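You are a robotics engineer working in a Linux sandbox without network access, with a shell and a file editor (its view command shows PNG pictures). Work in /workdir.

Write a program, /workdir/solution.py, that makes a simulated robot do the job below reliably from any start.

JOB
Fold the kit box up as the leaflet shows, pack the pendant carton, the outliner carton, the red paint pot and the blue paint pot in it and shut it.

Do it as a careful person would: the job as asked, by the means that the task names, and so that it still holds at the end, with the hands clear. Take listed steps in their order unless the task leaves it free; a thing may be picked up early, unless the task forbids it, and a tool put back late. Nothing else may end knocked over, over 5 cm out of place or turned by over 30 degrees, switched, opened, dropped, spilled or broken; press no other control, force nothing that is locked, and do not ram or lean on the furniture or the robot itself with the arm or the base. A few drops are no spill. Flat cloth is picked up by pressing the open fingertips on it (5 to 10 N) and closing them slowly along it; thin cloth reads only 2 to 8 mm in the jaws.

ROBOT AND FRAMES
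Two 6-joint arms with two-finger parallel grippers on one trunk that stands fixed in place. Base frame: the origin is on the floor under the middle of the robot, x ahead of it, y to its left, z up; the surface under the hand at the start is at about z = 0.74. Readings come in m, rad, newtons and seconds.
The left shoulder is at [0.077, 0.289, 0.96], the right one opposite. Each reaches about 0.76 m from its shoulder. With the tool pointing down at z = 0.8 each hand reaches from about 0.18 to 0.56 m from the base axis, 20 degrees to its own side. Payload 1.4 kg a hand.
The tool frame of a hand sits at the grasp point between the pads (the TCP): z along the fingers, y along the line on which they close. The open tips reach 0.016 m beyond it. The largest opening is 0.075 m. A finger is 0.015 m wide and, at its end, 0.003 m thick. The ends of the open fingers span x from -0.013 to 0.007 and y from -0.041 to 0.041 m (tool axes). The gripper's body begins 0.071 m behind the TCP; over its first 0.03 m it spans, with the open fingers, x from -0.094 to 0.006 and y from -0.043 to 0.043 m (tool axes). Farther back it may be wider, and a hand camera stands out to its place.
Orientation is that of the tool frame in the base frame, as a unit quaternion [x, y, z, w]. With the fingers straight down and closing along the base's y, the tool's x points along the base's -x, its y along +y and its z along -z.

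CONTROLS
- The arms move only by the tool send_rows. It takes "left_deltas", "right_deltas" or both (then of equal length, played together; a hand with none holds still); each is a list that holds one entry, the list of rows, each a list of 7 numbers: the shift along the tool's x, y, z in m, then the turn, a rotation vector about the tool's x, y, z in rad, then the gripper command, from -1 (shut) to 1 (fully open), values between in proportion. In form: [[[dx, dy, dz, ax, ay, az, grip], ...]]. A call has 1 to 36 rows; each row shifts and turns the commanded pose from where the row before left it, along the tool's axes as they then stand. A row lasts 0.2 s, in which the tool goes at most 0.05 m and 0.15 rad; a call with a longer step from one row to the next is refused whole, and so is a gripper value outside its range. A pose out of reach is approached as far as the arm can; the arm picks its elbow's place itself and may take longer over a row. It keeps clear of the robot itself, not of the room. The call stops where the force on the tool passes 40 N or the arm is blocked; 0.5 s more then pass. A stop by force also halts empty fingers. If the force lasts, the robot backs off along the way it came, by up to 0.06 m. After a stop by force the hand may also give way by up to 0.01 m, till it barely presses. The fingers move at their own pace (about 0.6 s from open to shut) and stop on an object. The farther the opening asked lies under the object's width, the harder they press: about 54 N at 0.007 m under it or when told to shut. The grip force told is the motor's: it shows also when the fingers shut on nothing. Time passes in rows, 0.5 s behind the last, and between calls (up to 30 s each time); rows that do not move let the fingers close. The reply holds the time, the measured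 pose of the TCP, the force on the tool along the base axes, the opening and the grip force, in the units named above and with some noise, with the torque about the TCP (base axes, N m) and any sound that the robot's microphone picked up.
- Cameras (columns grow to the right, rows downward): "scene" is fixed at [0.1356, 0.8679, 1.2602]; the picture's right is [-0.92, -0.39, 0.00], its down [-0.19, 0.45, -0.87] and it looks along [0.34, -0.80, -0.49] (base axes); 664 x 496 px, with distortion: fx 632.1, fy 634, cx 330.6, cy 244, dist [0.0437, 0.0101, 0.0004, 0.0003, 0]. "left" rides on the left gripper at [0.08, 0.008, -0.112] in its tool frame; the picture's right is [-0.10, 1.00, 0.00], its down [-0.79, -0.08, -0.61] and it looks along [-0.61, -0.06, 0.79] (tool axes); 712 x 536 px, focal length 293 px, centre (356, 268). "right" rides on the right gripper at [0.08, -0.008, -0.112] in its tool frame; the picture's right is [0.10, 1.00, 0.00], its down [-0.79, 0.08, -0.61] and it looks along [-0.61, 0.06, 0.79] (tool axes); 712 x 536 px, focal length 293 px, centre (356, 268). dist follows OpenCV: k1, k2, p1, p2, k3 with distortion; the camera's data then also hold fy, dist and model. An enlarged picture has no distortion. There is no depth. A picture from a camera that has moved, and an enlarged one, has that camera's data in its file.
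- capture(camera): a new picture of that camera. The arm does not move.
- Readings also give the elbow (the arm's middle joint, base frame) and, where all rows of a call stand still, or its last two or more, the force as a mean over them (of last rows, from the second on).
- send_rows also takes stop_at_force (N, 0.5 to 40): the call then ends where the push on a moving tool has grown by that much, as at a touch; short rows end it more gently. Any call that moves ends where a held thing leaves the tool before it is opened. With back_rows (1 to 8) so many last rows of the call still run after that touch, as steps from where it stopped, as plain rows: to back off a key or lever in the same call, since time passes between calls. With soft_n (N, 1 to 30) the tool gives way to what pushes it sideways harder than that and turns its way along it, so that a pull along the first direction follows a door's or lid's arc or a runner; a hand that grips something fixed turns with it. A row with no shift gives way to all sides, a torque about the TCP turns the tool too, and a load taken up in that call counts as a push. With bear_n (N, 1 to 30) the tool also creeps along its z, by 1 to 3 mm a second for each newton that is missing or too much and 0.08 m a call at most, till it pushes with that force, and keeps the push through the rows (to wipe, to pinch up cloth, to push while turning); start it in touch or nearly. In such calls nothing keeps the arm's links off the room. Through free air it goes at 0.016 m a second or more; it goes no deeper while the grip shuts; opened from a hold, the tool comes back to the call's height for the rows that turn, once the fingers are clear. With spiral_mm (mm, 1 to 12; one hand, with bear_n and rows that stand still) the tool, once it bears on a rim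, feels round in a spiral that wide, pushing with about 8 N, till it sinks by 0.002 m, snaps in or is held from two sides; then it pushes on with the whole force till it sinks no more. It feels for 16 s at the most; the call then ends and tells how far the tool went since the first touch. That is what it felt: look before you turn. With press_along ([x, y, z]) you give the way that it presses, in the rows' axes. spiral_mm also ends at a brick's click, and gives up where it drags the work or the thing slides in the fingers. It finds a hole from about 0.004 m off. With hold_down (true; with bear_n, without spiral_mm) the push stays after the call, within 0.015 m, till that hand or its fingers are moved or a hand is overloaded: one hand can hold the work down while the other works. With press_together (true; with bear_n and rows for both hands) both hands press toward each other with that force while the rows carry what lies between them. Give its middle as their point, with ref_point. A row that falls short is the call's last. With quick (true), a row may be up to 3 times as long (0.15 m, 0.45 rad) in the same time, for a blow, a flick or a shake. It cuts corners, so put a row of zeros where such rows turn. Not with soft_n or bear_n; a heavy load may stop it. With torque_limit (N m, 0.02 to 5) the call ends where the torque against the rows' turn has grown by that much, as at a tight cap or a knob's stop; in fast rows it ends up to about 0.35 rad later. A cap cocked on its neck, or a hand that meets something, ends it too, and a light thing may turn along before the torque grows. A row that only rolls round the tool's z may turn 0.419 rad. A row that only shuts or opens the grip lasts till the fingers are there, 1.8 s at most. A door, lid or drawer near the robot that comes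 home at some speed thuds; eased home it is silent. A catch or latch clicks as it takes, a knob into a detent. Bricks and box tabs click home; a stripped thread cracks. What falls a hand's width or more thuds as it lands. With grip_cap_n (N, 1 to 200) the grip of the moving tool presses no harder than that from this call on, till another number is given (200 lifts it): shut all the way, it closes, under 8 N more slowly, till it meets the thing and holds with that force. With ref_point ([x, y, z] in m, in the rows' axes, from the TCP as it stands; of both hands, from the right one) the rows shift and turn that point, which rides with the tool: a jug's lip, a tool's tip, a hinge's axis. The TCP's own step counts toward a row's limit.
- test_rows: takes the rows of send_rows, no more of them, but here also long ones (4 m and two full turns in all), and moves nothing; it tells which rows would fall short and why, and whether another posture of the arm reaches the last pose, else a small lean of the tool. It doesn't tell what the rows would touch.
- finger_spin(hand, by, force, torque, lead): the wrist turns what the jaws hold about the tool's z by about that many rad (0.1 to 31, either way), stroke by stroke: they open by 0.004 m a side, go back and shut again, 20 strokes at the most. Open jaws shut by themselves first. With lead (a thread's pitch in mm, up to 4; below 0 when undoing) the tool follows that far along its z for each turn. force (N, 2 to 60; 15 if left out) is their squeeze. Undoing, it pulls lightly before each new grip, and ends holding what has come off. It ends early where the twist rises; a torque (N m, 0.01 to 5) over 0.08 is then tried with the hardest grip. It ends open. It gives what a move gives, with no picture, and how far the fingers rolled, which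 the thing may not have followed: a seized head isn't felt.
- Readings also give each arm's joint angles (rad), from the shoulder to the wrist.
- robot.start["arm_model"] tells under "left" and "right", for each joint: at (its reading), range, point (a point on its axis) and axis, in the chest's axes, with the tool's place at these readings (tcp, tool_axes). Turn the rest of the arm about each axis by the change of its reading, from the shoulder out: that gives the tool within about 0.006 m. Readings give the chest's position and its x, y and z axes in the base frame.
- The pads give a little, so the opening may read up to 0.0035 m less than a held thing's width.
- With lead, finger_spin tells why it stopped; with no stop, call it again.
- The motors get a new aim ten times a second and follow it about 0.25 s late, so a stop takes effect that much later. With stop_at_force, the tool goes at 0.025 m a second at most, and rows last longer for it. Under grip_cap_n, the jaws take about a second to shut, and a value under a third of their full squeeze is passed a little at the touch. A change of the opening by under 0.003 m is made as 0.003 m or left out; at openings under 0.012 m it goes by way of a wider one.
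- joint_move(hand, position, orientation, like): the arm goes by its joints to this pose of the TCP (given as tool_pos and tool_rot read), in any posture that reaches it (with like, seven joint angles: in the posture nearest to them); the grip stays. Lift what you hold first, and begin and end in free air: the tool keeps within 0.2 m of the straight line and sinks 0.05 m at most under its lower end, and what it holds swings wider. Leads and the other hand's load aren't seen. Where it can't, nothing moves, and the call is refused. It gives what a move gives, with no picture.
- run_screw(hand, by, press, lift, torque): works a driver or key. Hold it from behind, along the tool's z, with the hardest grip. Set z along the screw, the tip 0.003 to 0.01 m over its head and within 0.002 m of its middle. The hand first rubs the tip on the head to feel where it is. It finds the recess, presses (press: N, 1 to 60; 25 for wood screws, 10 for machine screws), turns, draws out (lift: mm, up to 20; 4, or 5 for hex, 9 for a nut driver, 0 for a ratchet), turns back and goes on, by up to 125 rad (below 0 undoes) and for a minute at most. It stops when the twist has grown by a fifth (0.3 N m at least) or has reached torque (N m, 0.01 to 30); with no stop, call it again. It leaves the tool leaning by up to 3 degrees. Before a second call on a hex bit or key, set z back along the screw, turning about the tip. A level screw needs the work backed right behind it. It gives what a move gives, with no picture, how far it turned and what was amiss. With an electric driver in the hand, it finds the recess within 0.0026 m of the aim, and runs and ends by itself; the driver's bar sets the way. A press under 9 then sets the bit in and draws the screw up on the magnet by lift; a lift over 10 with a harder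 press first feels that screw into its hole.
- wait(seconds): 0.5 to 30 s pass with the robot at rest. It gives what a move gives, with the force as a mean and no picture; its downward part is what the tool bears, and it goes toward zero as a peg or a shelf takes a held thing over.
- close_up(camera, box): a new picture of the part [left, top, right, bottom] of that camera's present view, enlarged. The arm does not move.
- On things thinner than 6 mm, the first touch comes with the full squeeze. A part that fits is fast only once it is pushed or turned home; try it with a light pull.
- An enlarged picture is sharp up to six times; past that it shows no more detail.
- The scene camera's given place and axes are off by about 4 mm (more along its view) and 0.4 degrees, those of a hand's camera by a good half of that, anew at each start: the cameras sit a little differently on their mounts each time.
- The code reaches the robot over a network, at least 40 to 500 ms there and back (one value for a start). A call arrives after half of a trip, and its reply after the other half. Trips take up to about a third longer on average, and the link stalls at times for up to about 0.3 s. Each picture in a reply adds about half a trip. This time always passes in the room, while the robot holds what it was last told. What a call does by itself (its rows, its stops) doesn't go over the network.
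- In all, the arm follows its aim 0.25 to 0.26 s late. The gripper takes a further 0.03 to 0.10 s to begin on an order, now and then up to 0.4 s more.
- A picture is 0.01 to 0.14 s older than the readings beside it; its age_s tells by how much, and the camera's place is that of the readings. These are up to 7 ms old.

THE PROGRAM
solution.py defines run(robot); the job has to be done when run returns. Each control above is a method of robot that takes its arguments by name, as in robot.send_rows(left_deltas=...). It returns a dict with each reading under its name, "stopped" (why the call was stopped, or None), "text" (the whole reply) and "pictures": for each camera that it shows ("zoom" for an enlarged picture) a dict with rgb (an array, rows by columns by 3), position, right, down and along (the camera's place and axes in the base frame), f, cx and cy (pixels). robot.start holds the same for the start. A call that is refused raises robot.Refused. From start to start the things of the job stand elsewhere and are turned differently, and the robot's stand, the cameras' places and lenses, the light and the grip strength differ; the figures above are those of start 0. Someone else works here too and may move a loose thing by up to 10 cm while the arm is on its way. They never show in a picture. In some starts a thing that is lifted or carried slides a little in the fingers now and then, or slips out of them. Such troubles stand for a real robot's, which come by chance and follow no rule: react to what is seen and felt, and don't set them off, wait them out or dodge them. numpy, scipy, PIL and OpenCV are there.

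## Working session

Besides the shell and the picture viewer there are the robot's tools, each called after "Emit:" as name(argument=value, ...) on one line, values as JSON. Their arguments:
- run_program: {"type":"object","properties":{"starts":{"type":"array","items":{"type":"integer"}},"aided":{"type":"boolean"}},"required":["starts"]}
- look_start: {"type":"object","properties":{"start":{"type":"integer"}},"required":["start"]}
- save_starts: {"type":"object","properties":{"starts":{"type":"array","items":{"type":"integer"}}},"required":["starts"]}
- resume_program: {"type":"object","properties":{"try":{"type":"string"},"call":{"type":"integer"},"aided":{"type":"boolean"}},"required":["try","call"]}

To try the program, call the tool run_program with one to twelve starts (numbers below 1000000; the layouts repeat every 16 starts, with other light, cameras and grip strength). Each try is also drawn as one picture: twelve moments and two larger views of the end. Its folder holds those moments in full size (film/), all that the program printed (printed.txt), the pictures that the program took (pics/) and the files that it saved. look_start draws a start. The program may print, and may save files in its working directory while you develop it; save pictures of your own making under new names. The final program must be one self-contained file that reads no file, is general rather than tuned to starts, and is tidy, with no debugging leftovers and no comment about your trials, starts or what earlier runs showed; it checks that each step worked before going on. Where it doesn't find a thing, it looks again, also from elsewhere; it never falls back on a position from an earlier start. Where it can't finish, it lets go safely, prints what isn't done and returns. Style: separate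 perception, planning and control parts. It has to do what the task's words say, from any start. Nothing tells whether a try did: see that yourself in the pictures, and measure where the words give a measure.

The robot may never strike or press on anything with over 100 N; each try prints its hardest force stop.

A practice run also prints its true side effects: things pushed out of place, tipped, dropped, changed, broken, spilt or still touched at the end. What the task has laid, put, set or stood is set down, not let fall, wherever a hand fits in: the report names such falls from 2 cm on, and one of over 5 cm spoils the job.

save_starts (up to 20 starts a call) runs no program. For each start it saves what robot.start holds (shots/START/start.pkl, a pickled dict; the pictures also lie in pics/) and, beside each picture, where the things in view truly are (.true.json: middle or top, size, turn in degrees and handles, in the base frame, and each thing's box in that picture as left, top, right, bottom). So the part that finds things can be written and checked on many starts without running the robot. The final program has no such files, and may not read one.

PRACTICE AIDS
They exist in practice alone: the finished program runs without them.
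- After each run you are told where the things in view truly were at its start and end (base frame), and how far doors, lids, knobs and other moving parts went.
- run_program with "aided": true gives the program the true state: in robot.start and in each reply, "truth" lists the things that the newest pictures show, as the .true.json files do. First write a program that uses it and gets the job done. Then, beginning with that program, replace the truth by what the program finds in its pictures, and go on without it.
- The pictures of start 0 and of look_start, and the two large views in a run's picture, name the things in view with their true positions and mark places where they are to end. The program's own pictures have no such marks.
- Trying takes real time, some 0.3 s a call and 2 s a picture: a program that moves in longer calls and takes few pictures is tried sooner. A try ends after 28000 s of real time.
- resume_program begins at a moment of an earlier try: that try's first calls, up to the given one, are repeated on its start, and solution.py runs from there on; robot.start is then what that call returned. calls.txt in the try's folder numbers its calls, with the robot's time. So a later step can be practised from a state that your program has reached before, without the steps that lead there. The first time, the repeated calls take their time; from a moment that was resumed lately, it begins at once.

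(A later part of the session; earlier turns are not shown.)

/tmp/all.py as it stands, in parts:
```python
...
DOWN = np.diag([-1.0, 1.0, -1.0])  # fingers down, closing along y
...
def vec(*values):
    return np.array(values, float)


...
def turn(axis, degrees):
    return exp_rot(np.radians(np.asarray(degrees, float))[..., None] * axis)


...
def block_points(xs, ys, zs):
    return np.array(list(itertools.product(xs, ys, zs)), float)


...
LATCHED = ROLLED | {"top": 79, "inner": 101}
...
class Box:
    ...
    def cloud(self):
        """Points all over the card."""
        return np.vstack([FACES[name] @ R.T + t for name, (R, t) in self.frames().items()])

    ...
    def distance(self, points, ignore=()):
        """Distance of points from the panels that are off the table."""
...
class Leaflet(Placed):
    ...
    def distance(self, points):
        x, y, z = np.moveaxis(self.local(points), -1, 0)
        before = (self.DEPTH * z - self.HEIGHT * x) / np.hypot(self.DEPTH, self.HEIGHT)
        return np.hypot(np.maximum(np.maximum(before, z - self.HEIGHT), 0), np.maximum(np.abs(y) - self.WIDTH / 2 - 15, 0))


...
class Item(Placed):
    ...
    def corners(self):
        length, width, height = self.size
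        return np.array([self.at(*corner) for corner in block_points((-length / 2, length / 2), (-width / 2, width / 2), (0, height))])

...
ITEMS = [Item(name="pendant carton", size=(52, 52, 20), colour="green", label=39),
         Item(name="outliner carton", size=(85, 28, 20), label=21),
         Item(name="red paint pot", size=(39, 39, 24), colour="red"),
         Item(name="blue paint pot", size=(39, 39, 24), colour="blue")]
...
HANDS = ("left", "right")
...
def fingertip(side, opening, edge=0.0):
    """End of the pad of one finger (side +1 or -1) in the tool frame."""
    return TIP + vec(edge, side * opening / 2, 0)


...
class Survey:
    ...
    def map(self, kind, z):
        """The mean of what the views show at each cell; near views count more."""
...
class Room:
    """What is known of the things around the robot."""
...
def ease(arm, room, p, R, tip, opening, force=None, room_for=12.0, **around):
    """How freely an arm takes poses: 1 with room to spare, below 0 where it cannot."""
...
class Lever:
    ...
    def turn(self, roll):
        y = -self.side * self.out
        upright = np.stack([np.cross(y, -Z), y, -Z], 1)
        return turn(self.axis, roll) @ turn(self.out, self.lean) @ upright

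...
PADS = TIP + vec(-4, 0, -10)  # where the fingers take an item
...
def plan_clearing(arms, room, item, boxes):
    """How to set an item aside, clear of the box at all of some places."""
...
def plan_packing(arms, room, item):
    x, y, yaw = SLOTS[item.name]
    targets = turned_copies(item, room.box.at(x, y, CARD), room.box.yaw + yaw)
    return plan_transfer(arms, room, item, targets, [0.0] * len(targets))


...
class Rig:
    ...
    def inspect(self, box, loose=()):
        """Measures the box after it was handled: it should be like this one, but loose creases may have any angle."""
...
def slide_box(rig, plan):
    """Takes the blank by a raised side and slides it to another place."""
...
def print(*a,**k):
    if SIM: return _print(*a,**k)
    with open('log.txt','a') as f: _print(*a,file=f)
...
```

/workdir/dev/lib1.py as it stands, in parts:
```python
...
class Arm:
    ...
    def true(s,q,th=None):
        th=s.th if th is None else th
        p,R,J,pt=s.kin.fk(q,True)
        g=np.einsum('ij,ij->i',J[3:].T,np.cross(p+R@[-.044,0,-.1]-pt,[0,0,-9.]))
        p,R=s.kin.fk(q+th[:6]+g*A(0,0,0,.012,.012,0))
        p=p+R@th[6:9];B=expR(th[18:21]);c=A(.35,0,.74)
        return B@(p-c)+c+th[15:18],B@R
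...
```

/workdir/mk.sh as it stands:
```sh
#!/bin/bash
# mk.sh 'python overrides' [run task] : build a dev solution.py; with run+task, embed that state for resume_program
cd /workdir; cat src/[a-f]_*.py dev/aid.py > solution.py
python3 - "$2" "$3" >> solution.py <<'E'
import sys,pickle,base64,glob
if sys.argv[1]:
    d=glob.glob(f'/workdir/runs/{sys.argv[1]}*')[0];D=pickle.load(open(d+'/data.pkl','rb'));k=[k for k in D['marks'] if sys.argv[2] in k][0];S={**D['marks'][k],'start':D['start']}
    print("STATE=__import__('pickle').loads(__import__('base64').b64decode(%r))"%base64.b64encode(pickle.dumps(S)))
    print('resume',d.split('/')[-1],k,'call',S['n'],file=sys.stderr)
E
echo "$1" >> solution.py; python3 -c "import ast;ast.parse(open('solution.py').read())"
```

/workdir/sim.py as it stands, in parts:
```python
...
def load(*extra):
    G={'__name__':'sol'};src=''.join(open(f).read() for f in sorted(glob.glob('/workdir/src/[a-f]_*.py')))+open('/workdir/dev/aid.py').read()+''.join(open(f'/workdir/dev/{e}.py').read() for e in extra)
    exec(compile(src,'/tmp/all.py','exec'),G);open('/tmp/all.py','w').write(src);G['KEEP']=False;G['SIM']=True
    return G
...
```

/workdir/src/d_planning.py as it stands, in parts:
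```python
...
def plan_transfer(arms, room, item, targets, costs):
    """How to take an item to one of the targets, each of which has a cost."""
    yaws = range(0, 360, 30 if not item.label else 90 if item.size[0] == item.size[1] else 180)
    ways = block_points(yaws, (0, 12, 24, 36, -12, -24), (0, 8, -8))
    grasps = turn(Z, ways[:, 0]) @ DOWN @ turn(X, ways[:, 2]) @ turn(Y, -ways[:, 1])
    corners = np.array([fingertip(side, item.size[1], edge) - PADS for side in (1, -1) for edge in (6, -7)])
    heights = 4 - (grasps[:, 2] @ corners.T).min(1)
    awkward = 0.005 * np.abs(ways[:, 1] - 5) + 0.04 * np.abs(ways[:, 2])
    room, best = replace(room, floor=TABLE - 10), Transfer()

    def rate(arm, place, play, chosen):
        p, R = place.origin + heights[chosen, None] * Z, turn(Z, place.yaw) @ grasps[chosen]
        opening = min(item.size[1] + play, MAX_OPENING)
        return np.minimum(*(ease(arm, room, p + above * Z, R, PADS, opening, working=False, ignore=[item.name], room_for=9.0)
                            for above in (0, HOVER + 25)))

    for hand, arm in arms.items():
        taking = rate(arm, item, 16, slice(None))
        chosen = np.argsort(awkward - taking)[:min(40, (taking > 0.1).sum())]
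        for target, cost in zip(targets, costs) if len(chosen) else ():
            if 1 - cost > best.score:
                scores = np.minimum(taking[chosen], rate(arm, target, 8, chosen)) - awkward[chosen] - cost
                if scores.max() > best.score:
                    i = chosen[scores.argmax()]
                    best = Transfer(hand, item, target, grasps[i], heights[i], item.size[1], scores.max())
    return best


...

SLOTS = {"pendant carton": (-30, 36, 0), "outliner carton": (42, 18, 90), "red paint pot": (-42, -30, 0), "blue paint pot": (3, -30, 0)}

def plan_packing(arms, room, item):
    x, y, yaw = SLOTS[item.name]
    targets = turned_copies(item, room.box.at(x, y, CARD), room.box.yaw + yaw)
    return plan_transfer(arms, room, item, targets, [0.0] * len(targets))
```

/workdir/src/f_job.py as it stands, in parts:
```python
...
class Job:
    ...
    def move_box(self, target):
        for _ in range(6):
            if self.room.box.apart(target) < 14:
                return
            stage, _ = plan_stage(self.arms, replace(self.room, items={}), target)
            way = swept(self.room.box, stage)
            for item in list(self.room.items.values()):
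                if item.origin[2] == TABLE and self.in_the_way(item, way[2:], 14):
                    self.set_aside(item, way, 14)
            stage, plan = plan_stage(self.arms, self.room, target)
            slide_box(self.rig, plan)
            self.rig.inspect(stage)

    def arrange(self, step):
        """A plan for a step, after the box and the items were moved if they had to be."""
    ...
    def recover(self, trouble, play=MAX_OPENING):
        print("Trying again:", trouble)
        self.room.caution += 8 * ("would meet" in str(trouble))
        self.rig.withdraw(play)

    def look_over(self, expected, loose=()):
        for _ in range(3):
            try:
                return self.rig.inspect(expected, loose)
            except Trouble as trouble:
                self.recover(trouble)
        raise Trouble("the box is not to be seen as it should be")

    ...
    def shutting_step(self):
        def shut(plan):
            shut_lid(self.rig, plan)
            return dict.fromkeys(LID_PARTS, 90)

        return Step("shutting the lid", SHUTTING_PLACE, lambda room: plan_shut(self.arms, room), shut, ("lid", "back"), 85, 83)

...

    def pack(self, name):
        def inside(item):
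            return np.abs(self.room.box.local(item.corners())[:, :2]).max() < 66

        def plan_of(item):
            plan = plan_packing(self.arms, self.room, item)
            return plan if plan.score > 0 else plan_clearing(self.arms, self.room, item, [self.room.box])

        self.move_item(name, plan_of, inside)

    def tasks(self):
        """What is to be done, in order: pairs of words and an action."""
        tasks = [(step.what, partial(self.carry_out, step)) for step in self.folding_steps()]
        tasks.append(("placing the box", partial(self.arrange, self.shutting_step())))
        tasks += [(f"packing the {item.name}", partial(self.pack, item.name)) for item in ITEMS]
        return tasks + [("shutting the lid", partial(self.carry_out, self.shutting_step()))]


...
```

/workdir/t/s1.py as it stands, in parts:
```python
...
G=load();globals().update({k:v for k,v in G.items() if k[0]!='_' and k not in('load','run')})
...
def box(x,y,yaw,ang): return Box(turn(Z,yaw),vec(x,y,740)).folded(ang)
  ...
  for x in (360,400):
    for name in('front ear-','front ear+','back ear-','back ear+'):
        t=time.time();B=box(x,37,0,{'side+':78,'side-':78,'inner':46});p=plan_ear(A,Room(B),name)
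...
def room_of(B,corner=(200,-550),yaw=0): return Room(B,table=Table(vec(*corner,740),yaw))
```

```bash
cd /workdir/t; ls; python3 - <<'E'
import json,glob
for s in range(16):
    T={}
    for f in glob.glob(f'/workdir/shots/{s}/pics/*.true.json'):
        d=json.load(open(f))
        for t in (d if isinstance(d,list) else d.get('things',d)):
            T[t['name']]=t
    print(s,*['%s(%d,%d,%d)'%(n[:3],t['centre'][0]*1e3,t['centre'][1]*1e3,t.get('yaw',0)) for n,t in sorted(T.items()) if 'carton' in n or 'pot' in n], [n for n in T if 'carton' not in n and 'pot' not in n and 'kit box' not in n])
E
```

```text
a1.py
a2.py
a3.py
b1.py
c1.py
c2.py
c3.py
c4.py
fb.py
fr.py
l1.py
p1.py
p2.py
p3.py
p4.py
p5.py
p6.py
p7.py
p8.py
r1.py
rp.py
s1.py
s2.py
s3.py
s4.py
s5.py
t1.py
t2.py
t3.py
t4.py
t5.py
t6.py
t7.py
t8.py
t9.py
v1.py
v2.py
v3.py
0 blu(330,-154,-10) out(446,-129,-173) pen(564,-222,-150) red(590,-5,13) []
1 blu(598,-253,-165) out(489,-314,147) pen(312,-241,121) red(315,-370,-9) []
2 blu(240,-404,-111) out(425,-324,69) pen(511,-253,-118) red(300,-248,129) []
3 blu(640,-234,-90) out(503,-137,15) pen(465,-229,135) red(488,-309,-92) []
4 blu(543,-153,22) out(422,-104,100) pen(490,3,132) red(301,-139,-104) []
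5 blu(298,-151,-107) out(482,-213,164) pen(624,-257,83) red(315,-49,-123) []
6 blu(491,-184,-90) out(389,-195,-139) pen(592,-243,-132) red(241,-331,29) []
7 blu(321,-140,-171) out(403,-282,-3) pen(467,-142,-23) red(269,54,173) []
8 blu(471,-435,-120) out(332,-347,82) pen(544,-275,136) red(407,-347,-13) []
9 blu(301,-224,-71) out(460,-248,120) pen(513,-124,-108) red(482,-340,46) []
10 blu(252,17,84) out(375,-13,-2) pen(501,17,-64) red(557,269,-132) []
11 blu(471,-167,-46) out(337,26,131) pen(583,-75,-94) red(662,-46,57) []
12 blu(285,-202,-153) out(569,-236,-131) pen(377,-260,34) red(358,-175,-16) []
13 blu(356,-256,-105) out(444,-366,154) pen(617,-298,-176) red(590,-379,-123) []
14 blu(243,-253,-8) out(483,-174,30) pen(319,-325,14) red(240,-160,-21) []
15 blu(579,-286,83) out(358,-311,-156) pen(368,-182,-115) red(659,-175,-70) []
```

```bash
cd /workdir/t; head -30 p6.py; echo ------; head -30 p5.py; ls /workdir/*.pkl /workdir/t/*.pkl /tmp/*.pkl 2>/dev/null
```

```text
from p5 import *
ims=[]
for s in(0,1,3,4,6,8,10,11,14,15):
    D,T,V=calibrate(f'044_start{s}',False);S=[v for v in V if v.s['tag']=='survey'];Th=things(D);t=time.time();log=[];G['note']=lambda *a:log.append(a[1])
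    tb=find_table(S);lf=find_leaflet(S,tb);t1=time.time()
    its=[find_item(V,it,lambda p:(tb.support(p)>0)&(lf.distance(p)>15)) for it in G['ITEMS']];t2=time.time()
    out=[]
    for it,l in zip(its,log):
        if not it: out.append('NONE'+l);continue
        p=np.array(Th[it.name]['centre'])*1e3;out.append('%s %s'%(l,(it.origin-p)[:2].round().astype(int))+(' %.0f'%((it.yaw-Th[it.name]['yaw']+180)%360-180) if it.label else ''))
    L=Th.get('leaflet');print(s,'tb',tb.origin[:2],tb.yaw,'lf',lf.origin[:2],lf.yaw,L and (lf.local(np.array(L['centre'])*1e3),L['yaw'],L['size']),'\n    ',' | '.join(out),'%.1f %.1f'%(t1-t,t2-t1))
    sv=Survey(S);im=np.uint8(cv2.cvtColor(sv.map('table',740),cv2.COLOR_GRAY2BGR)*100+128);P=sv.points(740)
    im[np.abs(tb.support(P))<3]=0,0,255;im[(lf.distance(P)>0)&(lf.distance(P)<5)]=0,255,0
    for it in its:
        if it: im[it.distance(P+10*Z)<0]=255,0,0
    ims.append(im[::-1,::-1])
sheet(ims,4,320)
------
from p1 import *
ITEMS=['pendant carton','outliner carton','red paint pot','blue paint pot']
def things(D):
    T={}
    for s in D['shots']:
        for x in s['truth'] or []: T[x['name']]=x
    return T
if __name__=='__main__':
  ims=[]
  for s in(0,1,3,4,6,8,10,11,14,15):
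    D,T,V=calibrate(f'044_start{s}',False);S=[v for v in V if v.s['tag']=='survey'];Th=things(D)
    for n in ITEMS:
        p=np.array(Th[n]['centre'])*1e3
        c=[(np.linalg.norm(v.camera().eye-p),i,v.camera().project(p)) for i,v in enumerate(S)]
        c=[x for x in sorted(c,key=lambda x:x[0]) if 45<x[2][0]<665 and 45<x[2][1]<490 and S[x[1]].free[int(x[2][1]),int(x[2][0])]>0]
        if not c: ims.append(np.zeros((180,180,3),np.uint8));continue
        u,w=np.int32(c[0][2]);v=S[c[0][1]];im=np.clip(v.rgb[w-45:w+45,u-45:u+45,::-1]*110/np.percentile(v.rgb,70),0,255).astype(np.uint8);im=cv2.resize(im,None,fx=2,fy=2)
        cv2.putText(im,'%d n%d d%.0f'%(s,len(c),c[0][0]),(2,14),0,.5,(0,255,255),1);ims.append(im)
  sheet(ims,8,180)
/tmp/cal.pkl
/tmp/data.pkl
```

```bash
cd /workdir/t; cat > p9.py <<'E'
from s1 import *
import json,glob
T={'side+':89,'side-':89,'back ear+':90,'back ear-':90,'front ear+':88,'front ear-':88}
L=T|LATCHED|{'wing+':94,'wing-':94,'flap':68}
N=[i.name for i in ITEMS]
LAY={'B':((-30,34,0),(35,24,90),(-42,-28,0),(2,-32,0)),
'D':((-33,25,0),(0,-33,0),(26,8,0),(28,50,0)),
}
def things(s):
    T={}
    for f in glob.glob(f'/workdir/shots/{s}/pics/*.true.json'):
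        d=json.load(open(f))
        for t in (d if isinstance(d,list) else d.get('things',d)): T[t['name']]=t
    return T
def f(c):
  k,s=c;G['SLOTS'].update(zip(N,LAY[k]));pl=(372,15,0) if s!=8 else(372,-15,180);R=room_of(box(*pl,L|{'back':35}));out=[];Th=things(s)
  for it in ITEMS:
    t=Th[it.name];it=replace(it,origin=vec(t['centre'][0]*1e3,t['centre'][1]*1e3,740),yaw=t['yaw'])
    if it.distance(R.box.cloud()*(1,1,0)+750*Z).min()>25: R.items[it.name]=it
  for n in N:
    if n not in R.items: out.append('  -  ');continue
    it=R.items[n];p=plan_packing(A,R,it);o='%s%.2f'%(p.hand[:1],p.score)
    if p.score<=0: o+='(c%.2f)'%plan_clearing(A,R,it,[R.box]).score
    out.append(o)
    if p.target: R.items[it.name]=p.target
  return ' '.join(out)
for s in range(16):
    with Pool(2) as p: print(s,' | '.join(p.map(f,[(k,s) for k in LAY])))
E
time python3 p9.py
```

```text
0 r0.58 r0.96 r0.12 r0.61 | r0.91 r0.85 r0.69 l0.64
1 r0.58 r0.96 r0.72 r0.60 | r0.91 r0.85 r0.72 r0.33
2 r0.58 r0.96 r0.72 r0.61 | r0.91 r0.85 r0.72 r0.33
3 r0.58 r0.96 r0.72 r0.44 | r0.91 r0.85 r0.72 r0.01
4   -     -   l0.97 r0.65 |   -     -   l0.97 r0.33
5 r0.58 r0.96   -   l0.96 | r0.76 r0.85   -   l0.95
6 r0.58 r0.96 r0.72 r0.61 | r0.76 r0.85 r0.72 r0.33
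7 r0.58 r0.96   -   l0.96 | r0.91 r0.85   -   l0.95
8 r0.57 r0.80 r0.58 r0.64 | r0.91 r0.59 r0.39 r0.61
9 r0.58 r0.96 r0.72 r0.61 | r0.90 r0.85 r0.72 r0.33
10   -     -   l0.97   -   |   -     -   l0.97   -  
11 r0.58   -   -inf(c-inf) r0.97 | r0.76   -   -inf(c-inf) r0.33
12 r0.58 r0.96 r0.72 r0.61 | r0.91 r0.85 r0.72 r0.33
13 r0.58 r0.96 r0.57 r0.61 | r0.76 r0.85 r0.70 r0.33
14 r0.58 r0.96 l0.75 r0.61 | r0.91 r0.85 l0.72 r0.33
15 r0.58 r0.96 r0.12 r0.61 | r0.91 r0.85 r0.69 r0.33
real	0m5.250s
user	0m9.383s
sys	0m0.299s
```

```bash
cd /workdir/t; cat > p10.py <<'E'
from s1 import *
R0=Room(None,floor=730)
for P in((662,-46),(659,-175),(640,-234),(700,-150),(700,-46)):
 for h in HANDS:
  out=[]
  for lean in(-42,-36,-24,0,24,30,36,42,48,54):
    best=(-9,0)
    for yaw in range(-180,180,10):
      for side in (0,8,-8):
        R=turn(Z,yaw)@DOWN@turn(X,side)@turn(Y,-lean);corners=np.array([fingertip(s,39,e)-PADS for s in(1,-1) for e in(6,-7)]);ht=4-(R[2]@corners.T).min()
        sc=ease(A[h],R0,np.array([vec(*P,740+ht+a) for a in(0,75)]),np.array([R,R]),PADS,55,working=False,room_for=9.).min()
        best=max(best,(sc,yaw))
    out.append('%d:%.2f@%d'%(lean,*best) if best[0]>-5 else '')
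  print(P,h,*out)
E
time python3 p10.py
```

```text
(662, -46) left -42:-2.55@120 -36:-2.48@120        54:0.92@-50
(662, -46) right -42:-0.32@150 -36:-0.84@-110 -24:-1.77@-120     42:1.00@40 48:1.00@60 54:0.89@70
(659, -175) left          
(659, -175) right -42:0.43@130 -36:0.74@130 -24:0.31@-110   30:0.61@-10 36:1.00@60 42:1.00@60 48:1.00@70 54:0.84@-50
(640, -234) left          
(640, -234) right -42:0.68@-110 -36:1.00@120 -24:1.00@120  24:1.00@40 30:1.00@60 36:1.00@70 42:1.00@70 48:1.00@70 54:0.79@-60
(700, -150) left          
(700, -150) right -42:-0.95@-120 -36:-0.88@-120 -24:-2.15@160     42:0.89@0 48:1.00@50 54:0.90@60
(700, -46) left -42:-4.10@140         
(700, -46) right -42:-1.81@-120 -36:-2.34@170       48:-0.34@10 54:0.93@50
real	0m2.959s
user	0m3.107s
sys	0m0.052s
```

```bash
cd /workdir; python3 - <<'E'
import re
p='src/d_planning.py';s=open(p).read()
s=s.replace('ways = block_points(yaws, (0, 12, 24, 36, -12, -24), (0, 8, -8))','ways = block_points(yaws, (0, 12, 24, 34, 42, -12, -24, -34), (0, 8, -8))')
s=s.replace('SLOTS = {"pendant carton": (-30, 36, 0), "outliner carton": (42, 18, 90), "red paint pot": (-42, -30, 0), "blue paint pot": (3, -30, 0)}',
'SLOTS = {"pendant carton": (-28, 32, 0), "outliner carton": (36, 22, 90),\n         "red paint pot": (-41, -28, 0), "blue paint pot": (3, -31, 0)}')
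s=s.replace('    return plan_transfer(arms, room, item, targets, [0.0] * len(targets))','    return plan_transfer(arms, room, item, targets, [0.0] * len(targets))\n')
s=s.replace('return plan_transfer(arms, room, item, targets, [0.0] * len(targets))\n\n','return plan_transfer(arms, room, item, targets, [0.0] * len(targets))\n')
open(p,'w').write(s)
p='src/f_job.py';s=open(p).read()
s=s.replace('''            slide_box(self.rig, plan)
            self.rig.inspect(stage)
''','''            slide_box(self.rig, plan)
            self.look_over(stage)
''')
s=s.replace('''    def pack(self, name):
''','''    def place_for_packing(self):
        for _ in range(3):
            try:
                return self.arrange(self.shutting_step())
            except Trouble as trouble:
                self.recover(trouble)
                self.look_over(self.room.box)

    def pack(self, name):
''')
s=s.replace('tasks.append(("placing the box", partial(self.arrange, self.shutting_step())))','tasks.append(("placing the box", self.place_for_packing))')
open(p,'w').write(s)
E
tail -5 src/d_planning.py; cd t; sed -i "s/^LAY=.*/LAY={'B':tuple(SLOTS.values()),/" p9.py; time python3 p9.py
```

```text
def plan_packing(arms, room, item):
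    x, y, yaw = SLOTS[item.name]
    targets = turned_copies(item, room.box.at(x, y, CARD), room.box.yaw + yaw)
    return plan_transfer(arms, room, item, targets, [0.0] * len(targets))
0 r0.58 r0.89 r0.29 r0.68 | r0.91 r0.85 r0.69 l0.64
1 r0.58 r0.89 r0.50 r0.53 | r0.91 r0.85 r0.72 r0.33
2 r0.58 r0.89 r0.50 r0.68 | r0.91 r0.85 r0.72 r0.33
3 r0.58 r0.89 r0.50 r0.39 | r0.91 r0.85 r0.72 r0.01
4   -     -   l0.97 r0.72 |   -     -   l0.97 r0.33
5 r0.58 r0.89   -   l0.96 | r0.76 r0.85   -   l0.95
6 r0.58 r0.89 r0.50 r0.68 | r0.76 r0.85 r0.72 r0.33
7 r0.58 r0.89   -   l0.96 | r0.91 r0.85   -   l0.95
8 r0.66 r0.84 r0.58 r0.55 | r0.91 r0.59 r0.39 r0.61
9 r0.58 r0.89 r0.50 r0.68 | r0.90 r0.85 r0.72 r0.33
10   -     -   l0.97   -   |   -     -   l0.97   -  
11 r0.58   -   r-0.30(c0.76) r0.72 | r0.76   -   r0.76 r0.33
12 r0.58 r0.89 l0.52 r0.68 | r0.91 r0.85 r0.72 r0.33
13 r0.58 r0.89 r0.42 r0.68 | r0.76 r0.85 r0.70 r0.33
14 r0.58 r0.89 l0.75 r0.68 | r0.91 r0.85 l0.72 r0.33
15 l0.58 r0.89 r0.29 r0.68 | r0.91 r0.85 r0.69 r0.33
real	0m5.130s
user	0m9.276s
sys	0m0.253s
```

```bash
cd /workdir; ./mk.sh 'VERB={"latching","shutting"}'; mkdir -p bak/055; cp src/* bak/055/
```

```text
(no output)
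```

Emit:
run_program(starts=[0,1,2,3,4,6,8,9,10,11,14,15], aided=true)

```text
start 0: the program ran to its end; ended at 2897 s after 1232 calls; force stops 1, the hardest at 40 N; side effects: none; picture: runs/055_start0/film.png
truly, at the start (base frame, m): kit box middle [0.39, 0.134, 0.741], turned -17.0 degrees; pendant carton middle [0.564, -0.222, 0.75], turned -150.0 degrees; kit box inside top [0.391, 0.136, 0.743], turned -17.0 degrees; outliner carton middle [0.446, -0.129, 0.75], turned -173.0 degrees; red paint pot middle [0.59, -0.005, 0.752], turned 13.0 degrees; blue paint pot middle [0.33, -0.154, 0.752], turned -10.0 degrees; kit box left side middle [0.292, 0.164, 0.741], turned to -0.0 degrees (shut 90.0, open 0.0); kit box left front ear middle [0.261, 0.061, 0.741], turned to -0.0 degrees (shut 90.0, open 0.0); kit box front wall middle [0.359, 0.031, 0.741], turned to -0.0 degrees (shut 90.0, open 0.0); kit box wall top middle [0.35, 0.002, 0.741], turned to -0.0 degrees (shut 90.0, open 0.0); kit box inner wall middle [0.342, -0.026, 0.741], turned to -0.0 degrees (shut 90.0, open 0.0); kit box left back ear middle [0.323, 0.267, 0.741], turned to 0.0 degrees (shut 90.0, open 0.0); kit box back wall middle [0.422, 0.238, 0.741], turned to -0.0 degrees (shut 90.0, open 0.0); kit box right side middle [0.489, 0.104, 0.741], turned to -0.0 degrees (shut 90.0, open 0.0); kit box right front ear middle [0.458, 0.002, 0.741], turned to -0.0 degrees (shut 90.0, open 0.0); kit box right back ear middle [0.52, 0.207, 0.741], turned to 0.0 degrees (shut 90.0, open 0.0)
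truly, at the end (base frame, m): kit box left back ear middle [0.346, 0.104, 0.768], turned to 89.5 degrees (shut 90.0, open 0.0); kit box wall top middle [0.356, -0.06, 0.795], turned to 84.1 degrees (shut 90.0, open 0.0); kit box back wall middle [0.393, 0.097, 0.768], turned to 87.8 degrees (shut 90.0, open 0.0); kit box front wall middle [0.356, -0.063, 0.768], turned to 89.5 degrees (shut 90.0, open 0.0); kit box inner wall middle [0.357, -0.056, 0.769], turned to 95.1 degrees (shut 90.0, open 0.0); kit box lid flap middle [0.358, -0.052, 0.766], turned to 85.1 degrees (shut 90.0, open 0.0); kit box left lid wing middle [0.308, 0.037, 0.771], turned to 96.3 degrees (shut 90.0, open 0.0); kit box left side middle [0.3, 0.034, 0.768], turned to 89.7 degrees (shut 90.0, open 0.0); kit box lid middle [0.376, 0.024, 0.791], turned to 94.7 degrees (shut 90.0, open 0.0); kit box right side middle [0.449, -0.001, 0.768], turned to 89.7 degrees (shut 90.0, open 0.0)
truly, parts that move: kit box left side turns from 90 (shut) to 0 (open) degrees: -0 at the start, -0 to 135.4 on the way, 89.7 at the end; kit box left front ear turns from 90 (shut) to 0 (open) degrees: -0 at the start, -2 to 153.5 on the way, 89.6 at the end; kit box front wall turns from 90 (shut) to 0 (open) degrees: -0 at the start, -0.3 to 91.8 on the way, 89.5 at the end; kit box wall top turns from 90 (shut) to 0 (open) degrees: -0 at the start, -0.1 to 87.1 on the way, 84.1 at the end; kit box inner wall turns from 90 (shut) to 0 (open) degrees: -0 at the start, -0.1 to 123.2 on the way, 95.1 at the end; kit box left back ear turns from 90 (shut) to 0 (open) degrees: 0 at the start, -2 to 157.1 on the way, 89.5 at the end; kit box back wall turns from 90 (shut) to 0 (open) degrees: -0 at the start,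 -1.8 to 90.5 on the way, 87.8 at the end; kit box right side turns from 90 (shut) to 0 (open) degrees: -0 at the start, -0 to 136.5 on the way, 89.7 at the end

start 1: the program ran to its end; ended at 2927 s after 1169 calls; force stops 0; side effects: none; picture: runs/055_start1/film.png
truly, at the start (base frame, m): kit box middle [0.444, -0.022, 0.741], turned 3.0 degrees; pendant carton middle [0.312, -0.241, 0.75], turned 121.0 degrees; kit box inside top [0.444, -0.02, 0.743], turned 3.0 degrees; outliner carton middle [0.489, -0.314, 0.75], turned 147.0 degrees; red paint pot middle [0.315, -0.37, 0.752], turned -9.0 degrees; blue paint pot middle [0.598, -0.253, 0.752], turned -165.0 degrees; kit box left side middle [0.341, -0.027, 0.741], turned to -0.0 degrees (shut 90.0, open 0.0); kit box left back ear middle [0.336, 0.08, 0.741], turned to 0.0 degrees (shut 90.0, open 0.0); kit box left front ear middle [0.347, -0.135, 0.741], turned to -0.0 degrees (shut 90.0, open 0.0); kit box back wall middle [0.438, 0.086, 0.741], turned to -0.0 degrees (shut 90.0, open 0.0); kit box left lid wing middle [0.341, 0.188, 0.741], turned to 0.0 degrees (shut 90.0, open 0.0); kit box inner wall middle [0.453, -0.189, 0.741], turned to -0.0 degrees (shut 90.0, open 0.0); kit box wall top middle [0.451, -0.16, 0.741], turned to -0.0 degrees (shut 90.0, open 0.0); kit box front wall middle [0.45, -0.13, 0.741], turned to -0.0 degrees (shut 90.0, open 0.0); kit box lid middle [0.433, 0.189, 0.741], turned to 0.0 degrees (shut 90.0, open 0.0); kit box right side middle [0.547, -0.017, 0.741], turned to -0.0 degrees (shut 90.0, open 0.0)
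truly, at the end (base frame, m): kit box wall top middle [0.361, -0.061, 0.795], turned to 77.1 degrees (shut 90.0, open 0.0); kit box back wall middle [0.394, 0.096, 0.768], turned to 89.2 degrees (shut 90.0, open 0.0); kit box left front ear middle [0.315, -0.052, 0.768], turned to 89.6 degrees (shut 90.0, open 0.0); kit box front wall middle [0.36, -0.065, 0.768], turned to 89.6 degrees (shut 90.0, open 0.0); kit box inner wall middle [0.362, -0.058, 0.77], turned to 102.0 degrees (shut 90.0, open 0.0); kit box lid flap middle [0.362, -0.054, 0.766], turned to 86.7 degrees (shut 90.0, open 0.0); kit box left lid wing middle [0.309, 0.033, 0.771], turned to 94.0 degrees (shut 90.0, open 0.0); kit box left side middle [0.302, 0.031, 0.768], turned to 89.6 degrees (shut 90.0, open 0.0); kit box lid middle [0.378, 0.021, 0.791], turned to 93.3 degrees (shut 90.0, open 0.0); kit box right side middle [0.452, 0.0, 0.768], turned to 89.6 degrees (shut 90.0, open 0.0); cream rosebud middle [0.45, 0.689, 0.806], turned -90.0 degrees
truly, parts that move: kit box left side turns from 90 (shut) to 0 (open) degrees: -0 at the start, -0 to 135.9 on the way, 89.6 at the end; kit box left back ear turns from 90 (shut) to 0 (open) degrees: 0 at the start, -2.8 to 153.1 on the way, 89.6 at the end; kit box left front ear turns from 90 (shut) to 0 (open) degrees: -0 at the start, -2.8 to 155.1 on the way, 89.6 at the end; kit box back wall turns from 90 (shut) to 0 (open) degrees: -0 at the start, -1.4 to 90.5 on the way, 89.2 at the end; kit box left lid wing turns from 90 (shut) to 0 (open) degrees: 0 at the start, 0 to 157.1 on the way, 94 at the end; kit box inner wall turns from 90 (shut) to 0 (open) degrees: -0 at the start, -0 to 124.4 on the way, 102 at the end; kit box wall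 top turns from 90 (shut) to 0 (open) degrees: -0 at the start, -0.1 to 80 on the way, 77.1 at the end; kit box front wall turns from 90 (shut) to 0 (open) degrees: -0 at the start, -0.3 to 91.9 on the way, 89.6 at the end

start 2: the program ran to its end; ended at 1769 s after 753 calls; force stops 0; side effects: none; picture: runs/055_start2/film.png
truly, at the start (base frame, m): kit box middle [0.353, 0.021, 0.741], turned 6.0 degrees; pendant carton middle [0.511, -0.253, 0.75], turned -118.0 degrees; kit box inside top [0.353, 0.023, 0.743], turned 6.0 degrees; outliner carton middle [0.425, -0.324, 0.75], turned 69.0 degrees; red paint pot middle [0.3, -0.248, 0.752], turned 129.0 degrees; blue paint pot middle [0.24, -0.404, 0.752], turned -111.0 degrees; kit box left side middle [0.25, 0.01, 0.741], turned to -0.0 degrees (shut 90.0, open 0.0); kit box left front ear middle [0.263, -0.097, 0.741], turned to -0.0 degrees (shut 90.0, open 0.0); kit box front wall middle [0.365, -0.086, 0.741], turned to -0.0 degrees (shut 90.0, open 0.0); kit box left back ear middle [0.239, 0.117, 0.741], turned to 0.0 degrees (shut 90.0, open 0.0); kit box back wall middle [0.341, 0.129, 0.741], turned to -0.0 degrees (shut 90.0, open 0.0); kit box wall top middle [0.368, -0.116, 0.741], turned to -0.0 degrees (shut 90.0, open 0.0); kit box inner wall middle [0.372, -0.145, 0.741], turned to -0.0 degrees (shut 90.0, open 0.0); kit box right side middle [0.455, 0.033, 0.741], turned to -0.0 degrees (shut 90.0, open 0.0); kit box right front ear middle [0.467, -0.074, 0.741], turned to -0.0 degrees (shut 90.0, open 0.0); kit box right back ear middle [0.443, 0.14, 0.741], turned to 0.0 degrees (shut 90.0, open 0.0)
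truly, at the end (base frame, m): kit box middle [0.374, -0.011, 0.742], turned 11.0 degrees; pendant carton middle [0.511, -0.253, 0.75], turned -118.0 degrees; kit box inside top [0.374, -0.01, 0.743], turned 11.0 degrees; outliner carton middle [0.425, -0.324, 0.75], turned 69.0 degrees; red paint pot middle [0.3, -0.248, 0.752], turned 129.0 degrees; blue paint pot middle [0.24, -0.404, 0.752], turned -111.0 degrees; kit box lid flap middle [0.315, 0.293, 0.742], turned to 0.3 degrees (shut 90.0, open 0.0); kit box left lid wing middle [0.242, 0.182, 0.742], turned to 0.3 degrees (shut 90.0, open 0.0); kit box lid middle [0.334, 0.196, 0.741], turned to 0.0 degrees (shut 90.0, open 0.0); kit box right lid wing middle [0.424, 0.217, 0.742], turned to 0.4 degrees (shut 90.0, open 0.0); kit box left front ear middle [0.342, -0.097, 0.769], turned to 89.6 degrees (shut 90.0, open 0.0); kit box wall top middle [0.389, -0.088, 0.795], turned to 78.8 degrees (shut 90.0, open 0.0); kit box back wall middle [0.354, 0.095, 0.742], turned to -0.0 degrees (shut 90.0, open 0.0); kit box front wall middle [0.39, -0.092, 0.768], turned to 89.6 degrees (shut 90.0, open 0.0); kit box left back ear middle [0.312, 0.056, 0.769], turned to 90.4 degrees (shut 90.0, open 0.0); kit box inner wall middle [0.389, -0.085, 0.77], turned to 100.3 degrees (shut 90.0, open 0.0)
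truly, parts that move: kit box left side turns from 90 (shut) to 0 (open) degrees: -0 at the start, -0 to 137.9 on the way, 88.7 at the end; kit box left front ear turns from 90 (shut) to 0 (open) degrees: -0 at the start, -6.6 to 158.8 on the way, 89.6 at the end; kit box front wall turns from 90 (shut) to 0 (open) degrees: -0 at the start, -0.3 to 92.3 on the way, 89.6 at the end; kit box left back ear turns from 90 (shut) to 0 (open) degrees: 0 at the start, -6.6 to 152.3 on the way, 90.4 at the end; kit box back wall turns from 90 (shut) to 0 (open) degrees: -0 at the start, -1.2 to 2.2 on the way, -0 at the end; kit box wall top turns from 90 (shut) to 0 (open) degrees: -0 at the start, -0.1 to 80.6 on the way, 78.8 at the end; kit box inner wall turns from 90 (shut) to 0 (open) degrees: -0 at the start, -0 to 124 on the way, 100.3 at the end; kit box right side turns from 90 (shut) to 0 (open) degrees: -0 at the start, -0 to 138 on the way, 88.7 at the end

start 3: the program ran to its end; ended at 2928 s after 1169 calls; force stops 0; side effects: none; picture: runs/055_start3/film.png
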